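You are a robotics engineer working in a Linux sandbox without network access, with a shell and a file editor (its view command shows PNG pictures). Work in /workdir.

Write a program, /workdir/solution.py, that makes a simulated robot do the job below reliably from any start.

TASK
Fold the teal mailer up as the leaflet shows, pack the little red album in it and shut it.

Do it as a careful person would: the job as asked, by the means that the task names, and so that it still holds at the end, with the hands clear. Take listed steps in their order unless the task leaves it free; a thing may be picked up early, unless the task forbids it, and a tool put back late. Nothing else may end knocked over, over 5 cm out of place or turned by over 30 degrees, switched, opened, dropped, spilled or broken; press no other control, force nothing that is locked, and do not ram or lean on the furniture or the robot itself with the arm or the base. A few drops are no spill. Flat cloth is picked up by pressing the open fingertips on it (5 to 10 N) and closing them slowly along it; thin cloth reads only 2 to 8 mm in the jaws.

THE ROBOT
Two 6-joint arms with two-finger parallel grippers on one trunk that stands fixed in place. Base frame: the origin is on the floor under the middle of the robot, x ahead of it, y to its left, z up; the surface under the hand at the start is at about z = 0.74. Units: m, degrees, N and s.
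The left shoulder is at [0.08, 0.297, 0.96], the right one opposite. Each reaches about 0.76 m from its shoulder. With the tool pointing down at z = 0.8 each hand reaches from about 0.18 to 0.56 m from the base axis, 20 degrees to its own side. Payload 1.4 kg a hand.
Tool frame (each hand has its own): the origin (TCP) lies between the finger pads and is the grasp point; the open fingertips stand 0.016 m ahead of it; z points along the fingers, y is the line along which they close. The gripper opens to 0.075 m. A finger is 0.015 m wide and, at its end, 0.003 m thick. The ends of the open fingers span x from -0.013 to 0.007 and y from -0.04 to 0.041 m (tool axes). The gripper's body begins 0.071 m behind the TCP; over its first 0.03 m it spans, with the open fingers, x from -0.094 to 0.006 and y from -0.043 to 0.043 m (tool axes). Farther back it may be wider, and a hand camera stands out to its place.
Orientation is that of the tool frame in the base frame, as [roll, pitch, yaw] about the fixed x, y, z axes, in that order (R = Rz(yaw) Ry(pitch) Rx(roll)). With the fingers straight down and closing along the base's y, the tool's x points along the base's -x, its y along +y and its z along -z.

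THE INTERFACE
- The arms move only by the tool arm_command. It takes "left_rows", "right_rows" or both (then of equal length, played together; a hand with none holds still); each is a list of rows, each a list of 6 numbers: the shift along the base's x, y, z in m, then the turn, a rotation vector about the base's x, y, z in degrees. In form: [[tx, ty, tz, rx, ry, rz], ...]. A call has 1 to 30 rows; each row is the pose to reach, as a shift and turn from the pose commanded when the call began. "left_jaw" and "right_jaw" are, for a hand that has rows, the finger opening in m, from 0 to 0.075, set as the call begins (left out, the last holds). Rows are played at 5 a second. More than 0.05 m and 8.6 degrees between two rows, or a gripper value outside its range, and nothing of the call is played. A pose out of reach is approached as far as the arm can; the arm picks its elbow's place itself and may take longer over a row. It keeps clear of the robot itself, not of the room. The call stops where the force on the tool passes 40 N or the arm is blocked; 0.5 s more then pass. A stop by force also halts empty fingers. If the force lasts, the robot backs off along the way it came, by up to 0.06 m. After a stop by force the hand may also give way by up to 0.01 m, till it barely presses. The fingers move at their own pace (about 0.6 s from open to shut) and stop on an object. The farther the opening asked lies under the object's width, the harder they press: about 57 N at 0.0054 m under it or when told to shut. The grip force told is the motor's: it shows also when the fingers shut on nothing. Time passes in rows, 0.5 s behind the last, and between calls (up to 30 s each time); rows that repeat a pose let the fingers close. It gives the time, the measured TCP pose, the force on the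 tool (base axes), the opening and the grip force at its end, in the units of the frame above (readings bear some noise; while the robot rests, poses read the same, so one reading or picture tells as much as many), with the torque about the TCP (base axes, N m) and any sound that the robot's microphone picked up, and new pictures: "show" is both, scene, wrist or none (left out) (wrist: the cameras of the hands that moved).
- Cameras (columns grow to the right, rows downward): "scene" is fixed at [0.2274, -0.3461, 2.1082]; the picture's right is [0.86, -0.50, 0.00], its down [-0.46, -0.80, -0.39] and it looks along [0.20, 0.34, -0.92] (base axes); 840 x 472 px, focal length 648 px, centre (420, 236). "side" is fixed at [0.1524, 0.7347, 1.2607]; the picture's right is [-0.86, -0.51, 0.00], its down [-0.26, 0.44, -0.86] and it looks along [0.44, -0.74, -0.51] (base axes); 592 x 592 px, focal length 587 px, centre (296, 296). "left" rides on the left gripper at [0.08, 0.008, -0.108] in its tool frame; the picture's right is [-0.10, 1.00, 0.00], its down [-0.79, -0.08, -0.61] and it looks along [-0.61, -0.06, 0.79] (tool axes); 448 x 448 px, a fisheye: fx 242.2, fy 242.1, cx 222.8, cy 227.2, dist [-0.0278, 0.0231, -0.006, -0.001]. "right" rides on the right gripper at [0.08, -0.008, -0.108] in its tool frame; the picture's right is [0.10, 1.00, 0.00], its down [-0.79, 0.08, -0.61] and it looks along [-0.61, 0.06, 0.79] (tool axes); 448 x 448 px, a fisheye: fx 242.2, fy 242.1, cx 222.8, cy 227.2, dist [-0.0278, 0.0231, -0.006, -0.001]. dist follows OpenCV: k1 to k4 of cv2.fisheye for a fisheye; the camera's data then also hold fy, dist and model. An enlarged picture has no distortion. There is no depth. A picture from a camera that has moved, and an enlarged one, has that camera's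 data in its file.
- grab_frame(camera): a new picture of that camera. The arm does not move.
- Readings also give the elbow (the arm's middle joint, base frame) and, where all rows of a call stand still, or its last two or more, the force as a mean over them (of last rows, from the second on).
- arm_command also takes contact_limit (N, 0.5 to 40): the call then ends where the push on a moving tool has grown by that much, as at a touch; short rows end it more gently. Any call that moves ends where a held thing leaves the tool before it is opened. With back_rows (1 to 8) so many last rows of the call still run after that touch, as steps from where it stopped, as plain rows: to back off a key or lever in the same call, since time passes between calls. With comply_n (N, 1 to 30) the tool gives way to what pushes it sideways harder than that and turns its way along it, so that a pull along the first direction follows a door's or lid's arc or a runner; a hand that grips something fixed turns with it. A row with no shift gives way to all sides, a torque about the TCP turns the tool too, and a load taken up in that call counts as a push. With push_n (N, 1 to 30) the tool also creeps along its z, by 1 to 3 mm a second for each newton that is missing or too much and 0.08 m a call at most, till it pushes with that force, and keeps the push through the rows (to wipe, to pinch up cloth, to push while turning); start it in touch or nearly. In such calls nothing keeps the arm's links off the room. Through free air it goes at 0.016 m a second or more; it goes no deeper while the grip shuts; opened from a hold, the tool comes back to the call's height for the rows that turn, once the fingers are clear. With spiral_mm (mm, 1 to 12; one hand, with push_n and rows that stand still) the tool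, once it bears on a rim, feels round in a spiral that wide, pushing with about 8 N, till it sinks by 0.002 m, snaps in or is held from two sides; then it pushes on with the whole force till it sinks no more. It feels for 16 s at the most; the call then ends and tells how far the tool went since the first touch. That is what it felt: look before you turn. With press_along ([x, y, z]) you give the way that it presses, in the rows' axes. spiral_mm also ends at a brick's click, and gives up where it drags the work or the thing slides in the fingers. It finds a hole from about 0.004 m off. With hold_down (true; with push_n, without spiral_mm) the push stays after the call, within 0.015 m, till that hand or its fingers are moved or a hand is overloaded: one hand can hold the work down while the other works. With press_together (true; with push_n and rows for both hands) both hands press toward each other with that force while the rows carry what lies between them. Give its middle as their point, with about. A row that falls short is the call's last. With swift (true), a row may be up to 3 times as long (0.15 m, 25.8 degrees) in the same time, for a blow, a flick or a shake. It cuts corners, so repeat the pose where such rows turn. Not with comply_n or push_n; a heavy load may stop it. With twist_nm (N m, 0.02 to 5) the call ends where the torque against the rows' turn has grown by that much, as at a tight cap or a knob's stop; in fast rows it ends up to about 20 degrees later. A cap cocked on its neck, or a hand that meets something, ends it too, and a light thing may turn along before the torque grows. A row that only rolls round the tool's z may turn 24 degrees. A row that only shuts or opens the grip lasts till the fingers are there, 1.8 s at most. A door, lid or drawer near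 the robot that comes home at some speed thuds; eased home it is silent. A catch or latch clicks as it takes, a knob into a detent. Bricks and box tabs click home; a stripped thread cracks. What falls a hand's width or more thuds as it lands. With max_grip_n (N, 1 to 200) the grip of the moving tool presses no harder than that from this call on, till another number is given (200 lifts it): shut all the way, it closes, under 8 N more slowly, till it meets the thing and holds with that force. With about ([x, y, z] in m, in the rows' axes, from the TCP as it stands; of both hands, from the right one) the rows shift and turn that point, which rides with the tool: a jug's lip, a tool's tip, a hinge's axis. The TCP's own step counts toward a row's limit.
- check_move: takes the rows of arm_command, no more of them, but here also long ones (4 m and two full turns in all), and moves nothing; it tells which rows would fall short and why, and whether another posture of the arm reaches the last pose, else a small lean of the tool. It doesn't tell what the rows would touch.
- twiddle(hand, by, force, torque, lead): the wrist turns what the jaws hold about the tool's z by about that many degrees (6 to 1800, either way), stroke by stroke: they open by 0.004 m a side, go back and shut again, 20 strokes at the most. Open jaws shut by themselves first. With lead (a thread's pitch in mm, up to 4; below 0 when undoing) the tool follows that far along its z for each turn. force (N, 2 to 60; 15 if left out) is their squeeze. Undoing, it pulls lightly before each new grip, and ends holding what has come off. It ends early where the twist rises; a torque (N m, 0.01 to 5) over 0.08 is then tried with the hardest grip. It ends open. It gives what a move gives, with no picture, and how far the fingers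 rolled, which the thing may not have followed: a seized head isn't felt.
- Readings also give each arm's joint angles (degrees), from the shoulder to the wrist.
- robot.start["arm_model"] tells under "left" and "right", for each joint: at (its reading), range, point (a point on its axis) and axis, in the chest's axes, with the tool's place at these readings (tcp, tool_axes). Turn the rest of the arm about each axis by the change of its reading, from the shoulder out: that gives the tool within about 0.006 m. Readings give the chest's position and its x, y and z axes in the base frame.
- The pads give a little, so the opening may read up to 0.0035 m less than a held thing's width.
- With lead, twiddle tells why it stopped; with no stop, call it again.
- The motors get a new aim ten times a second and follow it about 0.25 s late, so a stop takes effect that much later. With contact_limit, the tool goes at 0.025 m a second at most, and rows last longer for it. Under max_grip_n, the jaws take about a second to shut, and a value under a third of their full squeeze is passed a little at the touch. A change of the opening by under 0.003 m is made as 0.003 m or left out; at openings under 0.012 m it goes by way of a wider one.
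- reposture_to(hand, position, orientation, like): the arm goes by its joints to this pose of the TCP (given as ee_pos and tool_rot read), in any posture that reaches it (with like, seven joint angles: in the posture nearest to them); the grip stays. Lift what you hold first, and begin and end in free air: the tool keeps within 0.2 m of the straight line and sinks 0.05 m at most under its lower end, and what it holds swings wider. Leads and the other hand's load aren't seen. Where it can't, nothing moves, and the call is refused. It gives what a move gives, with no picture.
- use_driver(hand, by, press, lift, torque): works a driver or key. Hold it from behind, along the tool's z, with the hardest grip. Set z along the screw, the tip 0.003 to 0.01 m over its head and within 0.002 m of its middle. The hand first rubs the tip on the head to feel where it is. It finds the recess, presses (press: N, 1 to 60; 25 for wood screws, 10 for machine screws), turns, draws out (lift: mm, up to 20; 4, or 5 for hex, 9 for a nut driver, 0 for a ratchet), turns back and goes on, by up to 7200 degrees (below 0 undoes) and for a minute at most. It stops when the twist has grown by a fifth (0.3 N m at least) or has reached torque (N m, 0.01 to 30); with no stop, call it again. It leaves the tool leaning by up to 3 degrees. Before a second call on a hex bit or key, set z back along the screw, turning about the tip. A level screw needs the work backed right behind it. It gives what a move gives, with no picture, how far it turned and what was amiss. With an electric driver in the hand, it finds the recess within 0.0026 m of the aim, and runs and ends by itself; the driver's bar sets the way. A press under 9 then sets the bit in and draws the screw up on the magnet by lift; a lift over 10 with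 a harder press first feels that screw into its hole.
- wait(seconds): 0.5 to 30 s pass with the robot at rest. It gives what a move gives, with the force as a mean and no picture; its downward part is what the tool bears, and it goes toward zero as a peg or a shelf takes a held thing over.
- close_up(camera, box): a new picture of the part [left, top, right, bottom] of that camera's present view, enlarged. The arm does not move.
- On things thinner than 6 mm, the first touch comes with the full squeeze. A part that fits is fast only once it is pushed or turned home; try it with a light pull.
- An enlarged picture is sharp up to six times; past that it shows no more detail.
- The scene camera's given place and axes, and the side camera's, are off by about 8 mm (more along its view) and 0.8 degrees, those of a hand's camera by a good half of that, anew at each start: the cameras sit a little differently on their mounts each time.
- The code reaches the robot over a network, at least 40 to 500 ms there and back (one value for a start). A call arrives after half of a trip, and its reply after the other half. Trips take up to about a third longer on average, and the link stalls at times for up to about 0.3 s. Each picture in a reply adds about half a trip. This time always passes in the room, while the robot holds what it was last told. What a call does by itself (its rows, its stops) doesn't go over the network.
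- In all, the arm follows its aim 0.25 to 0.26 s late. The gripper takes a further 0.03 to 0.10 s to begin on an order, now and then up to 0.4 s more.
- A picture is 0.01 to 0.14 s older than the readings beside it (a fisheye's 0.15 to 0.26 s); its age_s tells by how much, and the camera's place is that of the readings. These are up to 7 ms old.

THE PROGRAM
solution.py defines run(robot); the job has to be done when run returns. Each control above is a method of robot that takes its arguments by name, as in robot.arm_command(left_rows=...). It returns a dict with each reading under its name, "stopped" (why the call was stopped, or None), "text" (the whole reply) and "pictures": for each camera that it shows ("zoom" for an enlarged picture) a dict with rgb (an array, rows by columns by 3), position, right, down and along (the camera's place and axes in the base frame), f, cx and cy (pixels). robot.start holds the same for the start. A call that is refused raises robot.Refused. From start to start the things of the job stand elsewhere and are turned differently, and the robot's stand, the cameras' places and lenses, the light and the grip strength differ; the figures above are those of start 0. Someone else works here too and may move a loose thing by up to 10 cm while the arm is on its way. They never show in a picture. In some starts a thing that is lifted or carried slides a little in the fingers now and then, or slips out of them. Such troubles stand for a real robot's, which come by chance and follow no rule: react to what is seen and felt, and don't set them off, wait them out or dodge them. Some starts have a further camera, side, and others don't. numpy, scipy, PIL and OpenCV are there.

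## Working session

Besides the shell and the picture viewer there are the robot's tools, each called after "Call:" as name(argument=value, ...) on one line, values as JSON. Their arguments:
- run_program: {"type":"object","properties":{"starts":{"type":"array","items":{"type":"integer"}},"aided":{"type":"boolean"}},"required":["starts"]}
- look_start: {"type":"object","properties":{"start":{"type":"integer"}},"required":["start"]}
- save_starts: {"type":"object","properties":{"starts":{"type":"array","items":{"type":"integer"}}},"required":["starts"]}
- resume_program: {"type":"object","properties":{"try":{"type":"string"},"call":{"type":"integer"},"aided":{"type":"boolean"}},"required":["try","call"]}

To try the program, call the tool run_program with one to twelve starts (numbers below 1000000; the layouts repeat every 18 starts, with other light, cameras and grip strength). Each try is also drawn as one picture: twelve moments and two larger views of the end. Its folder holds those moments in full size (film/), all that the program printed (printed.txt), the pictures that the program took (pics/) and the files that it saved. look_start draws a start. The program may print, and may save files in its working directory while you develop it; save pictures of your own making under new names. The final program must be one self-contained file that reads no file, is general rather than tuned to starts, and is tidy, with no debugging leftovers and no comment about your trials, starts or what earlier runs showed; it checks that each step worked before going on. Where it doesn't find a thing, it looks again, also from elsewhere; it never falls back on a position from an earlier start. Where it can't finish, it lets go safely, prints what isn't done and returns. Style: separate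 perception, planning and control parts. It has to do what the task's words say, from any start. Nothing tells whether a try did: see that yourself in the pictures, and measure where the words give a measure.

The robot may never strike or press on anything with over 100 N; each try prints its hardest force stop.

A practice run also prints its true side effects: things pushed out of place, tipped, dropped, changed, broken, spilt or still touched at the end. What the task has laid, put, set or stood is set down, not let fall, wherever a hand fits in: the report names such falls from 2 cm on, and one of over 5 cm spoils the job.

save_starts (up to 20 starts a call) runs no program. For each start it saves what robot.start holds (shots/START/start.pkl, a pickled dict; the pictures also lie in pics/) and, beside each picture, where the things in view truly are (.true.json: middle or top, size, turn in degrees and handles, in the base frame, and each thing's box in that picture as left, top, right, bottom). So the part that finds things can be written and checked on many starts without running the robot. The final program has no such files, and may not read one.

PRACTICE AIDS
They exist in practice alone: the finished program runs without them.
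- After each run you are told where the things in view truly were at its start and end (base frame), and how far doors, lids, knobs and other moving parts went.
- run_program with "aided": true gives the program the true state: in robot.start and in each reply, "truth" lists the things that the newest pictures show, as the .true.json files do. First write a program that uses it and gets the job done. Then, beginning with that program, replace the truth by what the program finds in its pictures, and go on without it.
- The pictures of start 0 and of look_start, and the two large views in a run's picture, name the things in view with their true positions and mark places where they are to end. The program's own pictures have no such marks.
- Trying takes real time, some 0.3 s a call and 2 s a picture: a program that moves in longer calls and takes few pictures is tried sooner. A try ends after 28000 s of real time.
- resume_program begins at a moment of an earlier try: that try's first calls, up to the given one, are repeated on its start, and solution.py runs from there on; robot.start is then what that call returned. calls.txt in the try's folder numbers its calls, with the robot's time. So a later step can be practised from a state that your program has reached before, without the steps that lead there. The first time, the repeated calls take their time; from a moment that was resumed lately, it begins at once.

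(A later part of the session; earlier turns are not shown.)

View /tmp/a.png

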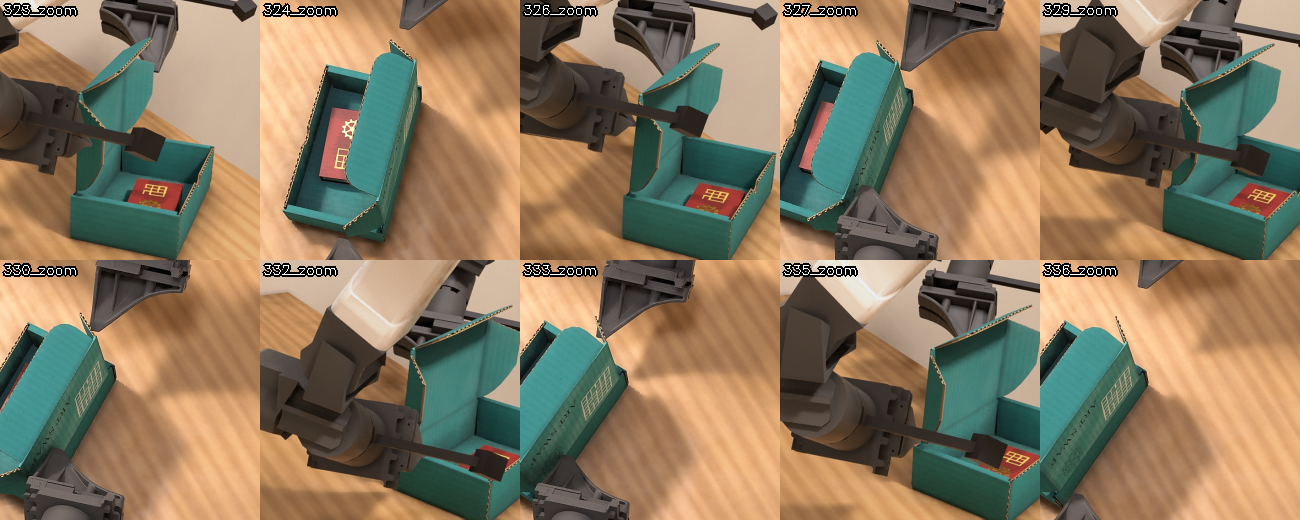

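```bash
cd /workdir; ls; ls dev; wc -l dev/*.py; cat solution.py
```

```text
dev
pics
runs
shots
solution.py
start0
__pycache__
box.py
dry.py
geom.py
kin.py
lag.py
lib.py
mont.py
ops.py
plan.py
rect.py
rect2.py
rect3.py
rect4.py
show.sh
t.py
   30 dev/box.py
   45 dev/dry.py
   27 dev/geom.py
   60 dev/kin.py
    9 dev/lag.py
  131 dev/lib.py
   18 dev/mont.py
  266 dev/ops.py
   29 dev/plan.py
   32 dev/rect.py
   17 dev/rect2.py
   11 dev/rect3.py
   18 dev/rect4.py
   14 dev/t.py
  707 total
import sys; sys.path.insert(0,'/workdir/dev')
from ops import *
def run(robot):
    b=Bot(robot,('060_start14',260))
    for h in HANDS: b.resync(h)
    paddles(b)
```

```bash
cd /workdir; cat dev/lib.py dev/box.py
```

```text
import numpy as np, pickle, copy
from kin import *
import box
np.set_printoptions(precision=4,suppress=True,linewidth=200)
HANDS=('left','right'); SIDE=dict(left=-1,right=1); OTHER=dict(left='right',right='left')
PLAY=np.array([0.25,1.3,0.85,0.55,0.42,0.45])
KP=np.array([80,80,80,10,10,10.])
TIP=np.array([-0.002,0,0.0155])
LOG=open('notes.txt','a')
def note(*a): print(*a,file=LOG,flush=True)
def tool(lean,toward,xdir):
    """fingers down, leaning by `lean` deg so that they point toward azimuth `toward`; tool x along azimuth xdir before leaning"""
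    d=Rz(toward)[:,0]; return rv(np.cross(d,[0,0,1.])*lean)@frame([0,0,-1],Rz(xdir)[:,0])
def mtool(h,lean,toward,xdir):
    """as tool for the right hand, mirrored for the left"""
    return tool(lean,toward,xdir) if h=='right' else tool(lean,180-toward,180-xdir)
ab=lambda k:''.join(w[0] for w in k.split())
KEEP=('cmd','des','ff','truth','c','yaw','M','shape','jaw','mem')
class Bot:
    def __init__(s,robot,state=None):
        s.robot=robot; s.r=robot.start; s.truth={}; s.log=[]; s.n=0; s.shape={}; s.mem={}; s.quiet=False
        s.cams={k:{a:b for a,b in v.items() if a!='rgb'}|{'size':v['rgb'].shape[:2]} for k,v in robot.start.get('pictures',{}).items()}
        s.cmd={h:s.pose(h) for h in HANDS}; s.des=dict(s.cmd); s.ff={h:np.zeros(3) for h in HANDS}; s.jaw={h:0.075 for h in HANDS}
        s.take(s.r)
        if state:
            L,s.cams=pickle.load(open(f'/workdir/runs/{state[0]}/log.pkl','rb'))
            s.log=L=[e for e in L if e['n']<=state[1]]; s.n=state[1]
            for k in KEEP: setattr(s,k,copy.deepcopy(L[-1][k]))
            s.r=[x for x in L if 'left_ee_pos' in x['r']][-1]['r']
        else: s.mailer()
    def take(s,r):
        if 'left_ee_pos' in r: s.r=r
        for t in r.get('truth',[]) or []:
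            s.truth[t['name'].replace('teal mailer ','')]=dict(t,n=s.n)
        return r
    def call(s,name,**k):
        s.n+=1
        r=s.take(getattr(s.robot,name)(**k))
        if r.get('stopped') and name=='arm_command':
            for h in HANDS:
                s.cmd[h]=s.pose(h); s.des[h]=s.pose(h); s.ff[h]=np.zeros(3)
        s.log.append(dict(n=s.n,name=name,r={a:b for a,b in r.items() if a not in('pictures','truth')})); s.save()
        return r
    def save(s):
        s.log[-1].update({k:copy.deepcopy(getattr(s,k)) for k in KEEP}); pickle.dump((s.log,s.cams),open('log.pkl','wb'))
    def mark(s,name): s.save(); note(f'=== {name} at call {s.n}')
    def pose(s,h): return np.array(s.r[h+'_ee_pos']),rpy(s.r[h+'_tool_rot'])
    def force(s,h): return s.M.T@np.array(s.r[h+'_contact_force'])
    def mailer(s):
        m=s.truth['teal mailer']; s.place(m['centre'],m['yaw'])
    def place(s,c,yaw): s.c=np.array([*c[:2],0.74]); s.yaw=yaw; s.M=Rz(yaw)
    def P(s,x,y,z,R=None,tip=TIP,F=(0,0,0)):
        """pose with the fingertip at mailer coordinates (mm), R in mailer axes"""
        R=s.M@R; return s.c+s.M@np.array([x,y,z])/1000-R@tip,R,s.M@np.array(F,float)
    def loc(s,h,tip=TIP):
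        p,R=s.pose(h); return s.M.T@(p+R@tip-s.c)*1000
    def say(s,tag,h,tip=TIP):
        p,R=s.pose(h); e=s.M.T@(p-s.des[h][0])*1000
        note(f"[{s.n}] {tag} {h[0]} {s.loc(h,tip).round(1)} e={e.round()} F={s.force(h).round()} w={s.r[h+'_grip_width']*1000:.1f}",(s.r['stopped'] or '')[:30])
    def go(s,left=None,right=None,step=0.025,turn=6,hold=2,jaw={},ramp=0,**k):
        """waypoints (p,R) or (p,R,F): F is the force to exert (base axes) at the fingertip"""
        full=lambda w:(w[0],w[1],np.asarray(w[2],float) if len(w)>2 else np.zeros(3))
        paths={h:[full(x) for x in (w if isinstance(w,list) else [w])] for h,w in (('left',left),('right',right)) if w is not None}
        for h in jaw: paths.setdefault(h,[(*s.des[h],s.ff[h])]); s.jaw[h]=jaw[h]
        n=max(len(w) for w in paths.values()); rows={h:[] for h in paths}; cur={h:(*s.des[h],s.ff[h]) for h in paths}
        for i in range(n):
            tg={h:w[min(i,len(w)-1)] for h,w in paths.items()}
            m=max(1,int(np.ceil(max(max(np.linalg.norm(tg[h][0]-cur[h][0])/step,np.linalg.norm(logR(tg[h][1]@cur[h][1].T))/turn,np.linalg.norm(tg[h][2]-cur[h][2])/3.0) for h in paths)-1e-6)))
            for h in paths:
                v=logR(tg[h][1]@cur[h][1].T)
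                rows[h]+=[(cur[h][0]+(tg[h][0]-cur[h][0])*j/m,rv(v*j/m)@cur[h][1],cur[h][2]+(tg[h][2]-cur[h][2])*j/m) for j in range(1,m+1)]
            cur=tg
        cmds={}
        for h in paths:
            rows[h]+=[rows[h][-1]]*(hold+3*bool(ramp))
            q0=ik(h,*s.des[h]); cmds[h]=[]; sg=np.array(s.mem.get('sg'+h,np.zeros(6))); last=s.cmd[h]
            for p,R,F in rows[h]:
                q=ik(h,p,R)
                if margin(h,p,R)<0: raise RuntimeError(f'reach {h} after call {s.n}: {(s.M.T@(p-s.c)*1000).round()} q={q}')
                d=q-q0; sg=np.where(np.abs(d)>0.02,np.sign(d),sg)
                _,_,pts,axs=fk(h,q); tau=np.cross(axs,p+R@s.mem.get('at'+h,TIP)-pts)@F
                c=fk(h,q+PLAY*sg+np.degrees(tau/KP)+s.mem.get('bias'+h,0))[:2]
                dp=c[0]-last[0]; dv=logR(c[1]@last[1].T)
                c=(last[0]+dp*min(1,0.049/(np.linalg.norm(dp)+1e-9)),rv(dv*min(1,8.4/(np.linalg.norm(dv)+1e-9)))@last[1])
                cmds[h].append(c); last=c; q0=q
            s.mem['sg'+h]=sg
            if ramp:
                (p0,R0),(p1,R1)=s.cmd[h],cmds[h][-1]; v=logR(R1@R0.T)
                cmds[h]=[(p0+(p1-p0)*t,rv(v*t)@R0) for t in np.linspace(0,1,ramp+1)[1:]]+[cmds[h][-1]]*hold; rows[h]=[rows[h][-1]]*len(cmds[h])
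        N=len(next(iter(rows.values()))); show=k.pop('show',None)
        for a in range(0,N,30):
            kw=dict(k)
            for h in paths:
                p0,R0=s.cmd[h]; kw[h+'_rows']=[[float(x) for x in np.r_[p-p0,logR(R@R0.T)]] for p,R in cmds[h][a:a+30]]
                if h in jaw: kw[h+'_jaw']=jaw[h]
                s.cmd[h]=cmds[h][a:a+30][-1]; s.des[h]=rows[h][a:a+30][-1][:2]; s.ff[h]=rows[h][a:a+30][-1][2]
            s.plan={h:rows[h][a:a+30] for h in paths}
            if show and a+30>=N: kw['show']=show
            r=s.call('arm_command',**kw)
            extra=[l for l in r['text'].split('\n') if l and not any(l.startswith(x) for x in ('time','left_','right_','chest','left joints allow','right joints allow','stops so far'))]
            if extra: note('   !',s.n,extra)
            if r['stopped']: break
        return r
    def settle(s,*hs,n=2,tol=0.0025):
        for i in range(n):
            todo=[h for h in hs if np.linalg.norm(s.pose(h)[0]-s.des[h][0])>tol or np.linalg.norm(logR(s.pose(h)[1]@s.des[h][1].T))>1.5]
            note('    settle',*[(h[0],(s.M.T@(s.pose(h)[0]-s.des[h][0])*1000).round(1),(ik(h,*s.pose(h))-ik(h,*s.des[h])).round(1),s.mem['sg'+h].astype(int)) for h in hs])
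            if not todo: return
            for h in todo:
                e=ik(h,*s.pose(h))-ik(h,*s.des[h]); big=np.abs(e)>0.15
                s.mem['sg'+h]=np.where(big,-np.sign(e),s.mem['sg'+h]); s.mem['bias'+h]=np.clip(s.mem.get('bias'+h,0)-0.8*e*big,-2,2)
            s.go(**{h:s.des[h] for h in todo})
        note('    settled',*[(h[0],(s.M.T@(s.pose(h)[0]-s.des[h][0])*1000).round(1),(ik(h,*s.pose(h))-ik(h,*s.des[h])).round(1)) for h in hs])
    def resync(s,h):
        p,R=s.pose(h); s.cmd[h]=(p,R); s.des[h]=(p,R); s.mem['bias'+h]=0; s.ff[h]=np.zeros(3)
        s.call('reposture_to',hand=h,position=[float(x) for x in p],orientation=[float(x) for x in Rot.from_matrix(R).as_euler('xyz',degrees=True)]); s.say('resync',h)
    def do(s,h,way,jaw=None,**k): return s.go(**{h:way},jaw={} if jaw is None else {h:jaw},**k)
    def zoom(s,cam,P,half):
        c=s.cams[cam]; P=s.c+s.M@np.array(P)/1000; half/=1000
        d=P-c['position']; z=d@c['along']; u=c['cx']+c['f']*(d@c['right'])/z; v=c['cy']+c['f']*(d@c['down'])/z
        w=c['f']*half/z; H,W=c['size']
        return s.call('close_up',camera=cam,box=[int(max(0,u-w)),int(max(0,v-w)),int(min(W,u+w)),int(min(H,v+w))])
    def angles(s,since=None):
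        m=s.truth['teal mailer']; since=s.n if since is None else since
        note('      ',' '.join(f"{ab(k)}={v['now']:.0f}" for k,v in sorted(s.truth.items()) if 'now' in v and v['n']>=since and abs(v['now'])>1.4), (s.M.T@(m['centre']-s.c)*1000).round() if m['n']>=since else '-',round(m['yaw']-s.yaw),m['tilt'])
    def look(s,P=(0,30,20),half=170,cams=('side','scene')):
        n=s.n+1
        for c in cams: s.zoom(c,P,half)
        s.angles(n)
    def wrist(s,h,half=70,c=(223,195)):
        s.call('close_up',camera=h,box=[c[0]-half,c[1]-half,c[0]+half,c[1]+half]); s.angles()
import numpy as np, cv2
from kin import *
def _arc(cx,cy,r,a0,a1,n=5): return [(cx+r*np.cos(t),cy+r*np.sin(t)) for t in np.radians(np.linspace(a0,a1,n))]
PANELS={'base':(None,None,None,[(-93.2,-59),(93.2,-59),(93.2,59),(-93.2,59)]),
 'fw':('base',(0,-59),(0,-1),[(-90,-59),(-90,-111.3)]+_arc(0,-111.3,10,180,0,7)+[(90,-111.3),(90,-59)]),
 'bw':('base',(0,59),(0,1),[(-90,59),(90,59),(90,112.3),(-90,112.3)]),
 'l':('bw',(0,112.3),(0,1),[(-82,112.3),(82,112.3),(82,226.7),(-82,226.7)]),
 'tf':('l',(0,226.7),(0,1),[(-77.5,226.7),(77.5,226.7)]+_arc(57.5,253,20,0,90)+_arc(-57.5,253,20,90,180))}
for n,s in (('r',1),('l',-1)):
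    m=lambda pts,t=1:[(s*x,t*y) for x,y in pts]
    ear=[(89.9,61.5),(141,61.5),(145,65),(145,93),(120,108),(89.9,109.5)]
    PANELS[n+'fe']=('fw',(s*89.9,0),(s,0),m(ear,-1)); PANELS[n+'be']=('bw',(s*89.9,0),(s,0),m(ear))
    PANELS[n+'lw']=('l',(s*82,0),(s,0),m([(82,115),(95,119.5),(110,135),(126,165),(126,204),(82,219)]))
    PANELS[n+'ow']=('base',(s*93.2,0),(s,0),m([(93.2,-59.5),(146.4,-59.5),(146.4,59.5),(93.2,59.5)]))
    PANELS[n+'wt']=(n+'ow',(s*146.4,0),(s,0),m([(146.4,-56.3),(153.1,-56.3),(153.1,56.3),(146.4,56.3)]))
    PANELS[n+'iw']=(n+'wt',(s*153.1,0),(s,0),m([(153.1,-56),(204.5,-53),(204.5,-40),(207.7,-39),(207.7,-23),(204.5,-22),(204.5,22),(207.7,23),(207.7,39),(204.5,40),(204.5,53),(153.1,56)]))
def frames(ang):
    T={'base':(np.eye(3),np.zeros(3))}
    for k,(par,pt,out,_) in PANELS.items():
        if par is None: continue
        Rp,tp=T[par]; o=np.array([*pt,1.5]); R=rv(np.cross([*out,0],[0,0,1.])*ang.get(k,0)); T[k]=(Rp@R,tp+Rp@(o-R@o))
    return T
def at(ang,k,p): R,t=frames(ang)[k]; return R@np.array(p,float)+t
_G={}
for k,v in PANELS.items():
    poly=np.array(v[3],'f4'); lo,hi=poly.min(0),poly.max(0)
    g=[(x,y,1.5) for x in np.arange(lo[0],hi[0],5) for y in np.arange(lo[1],hi[1],5) if cv2.pointPolygonTest(poly,(float(x),float(y)),False)>=0]
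    for a,b in zip(poly,np.roll(poly,-1,0)): g+=[(*(a+(b-a)*t),1.5) for t in np.linspace(0,1,int(np.linalg.norm(b-a)/5)+2)]
    _G[k]=np.array(g)
def cloud(ang): T=frames(ang); return {k:_G[k]@T[k][0].T+T[k][1] for k in PANELS}
```

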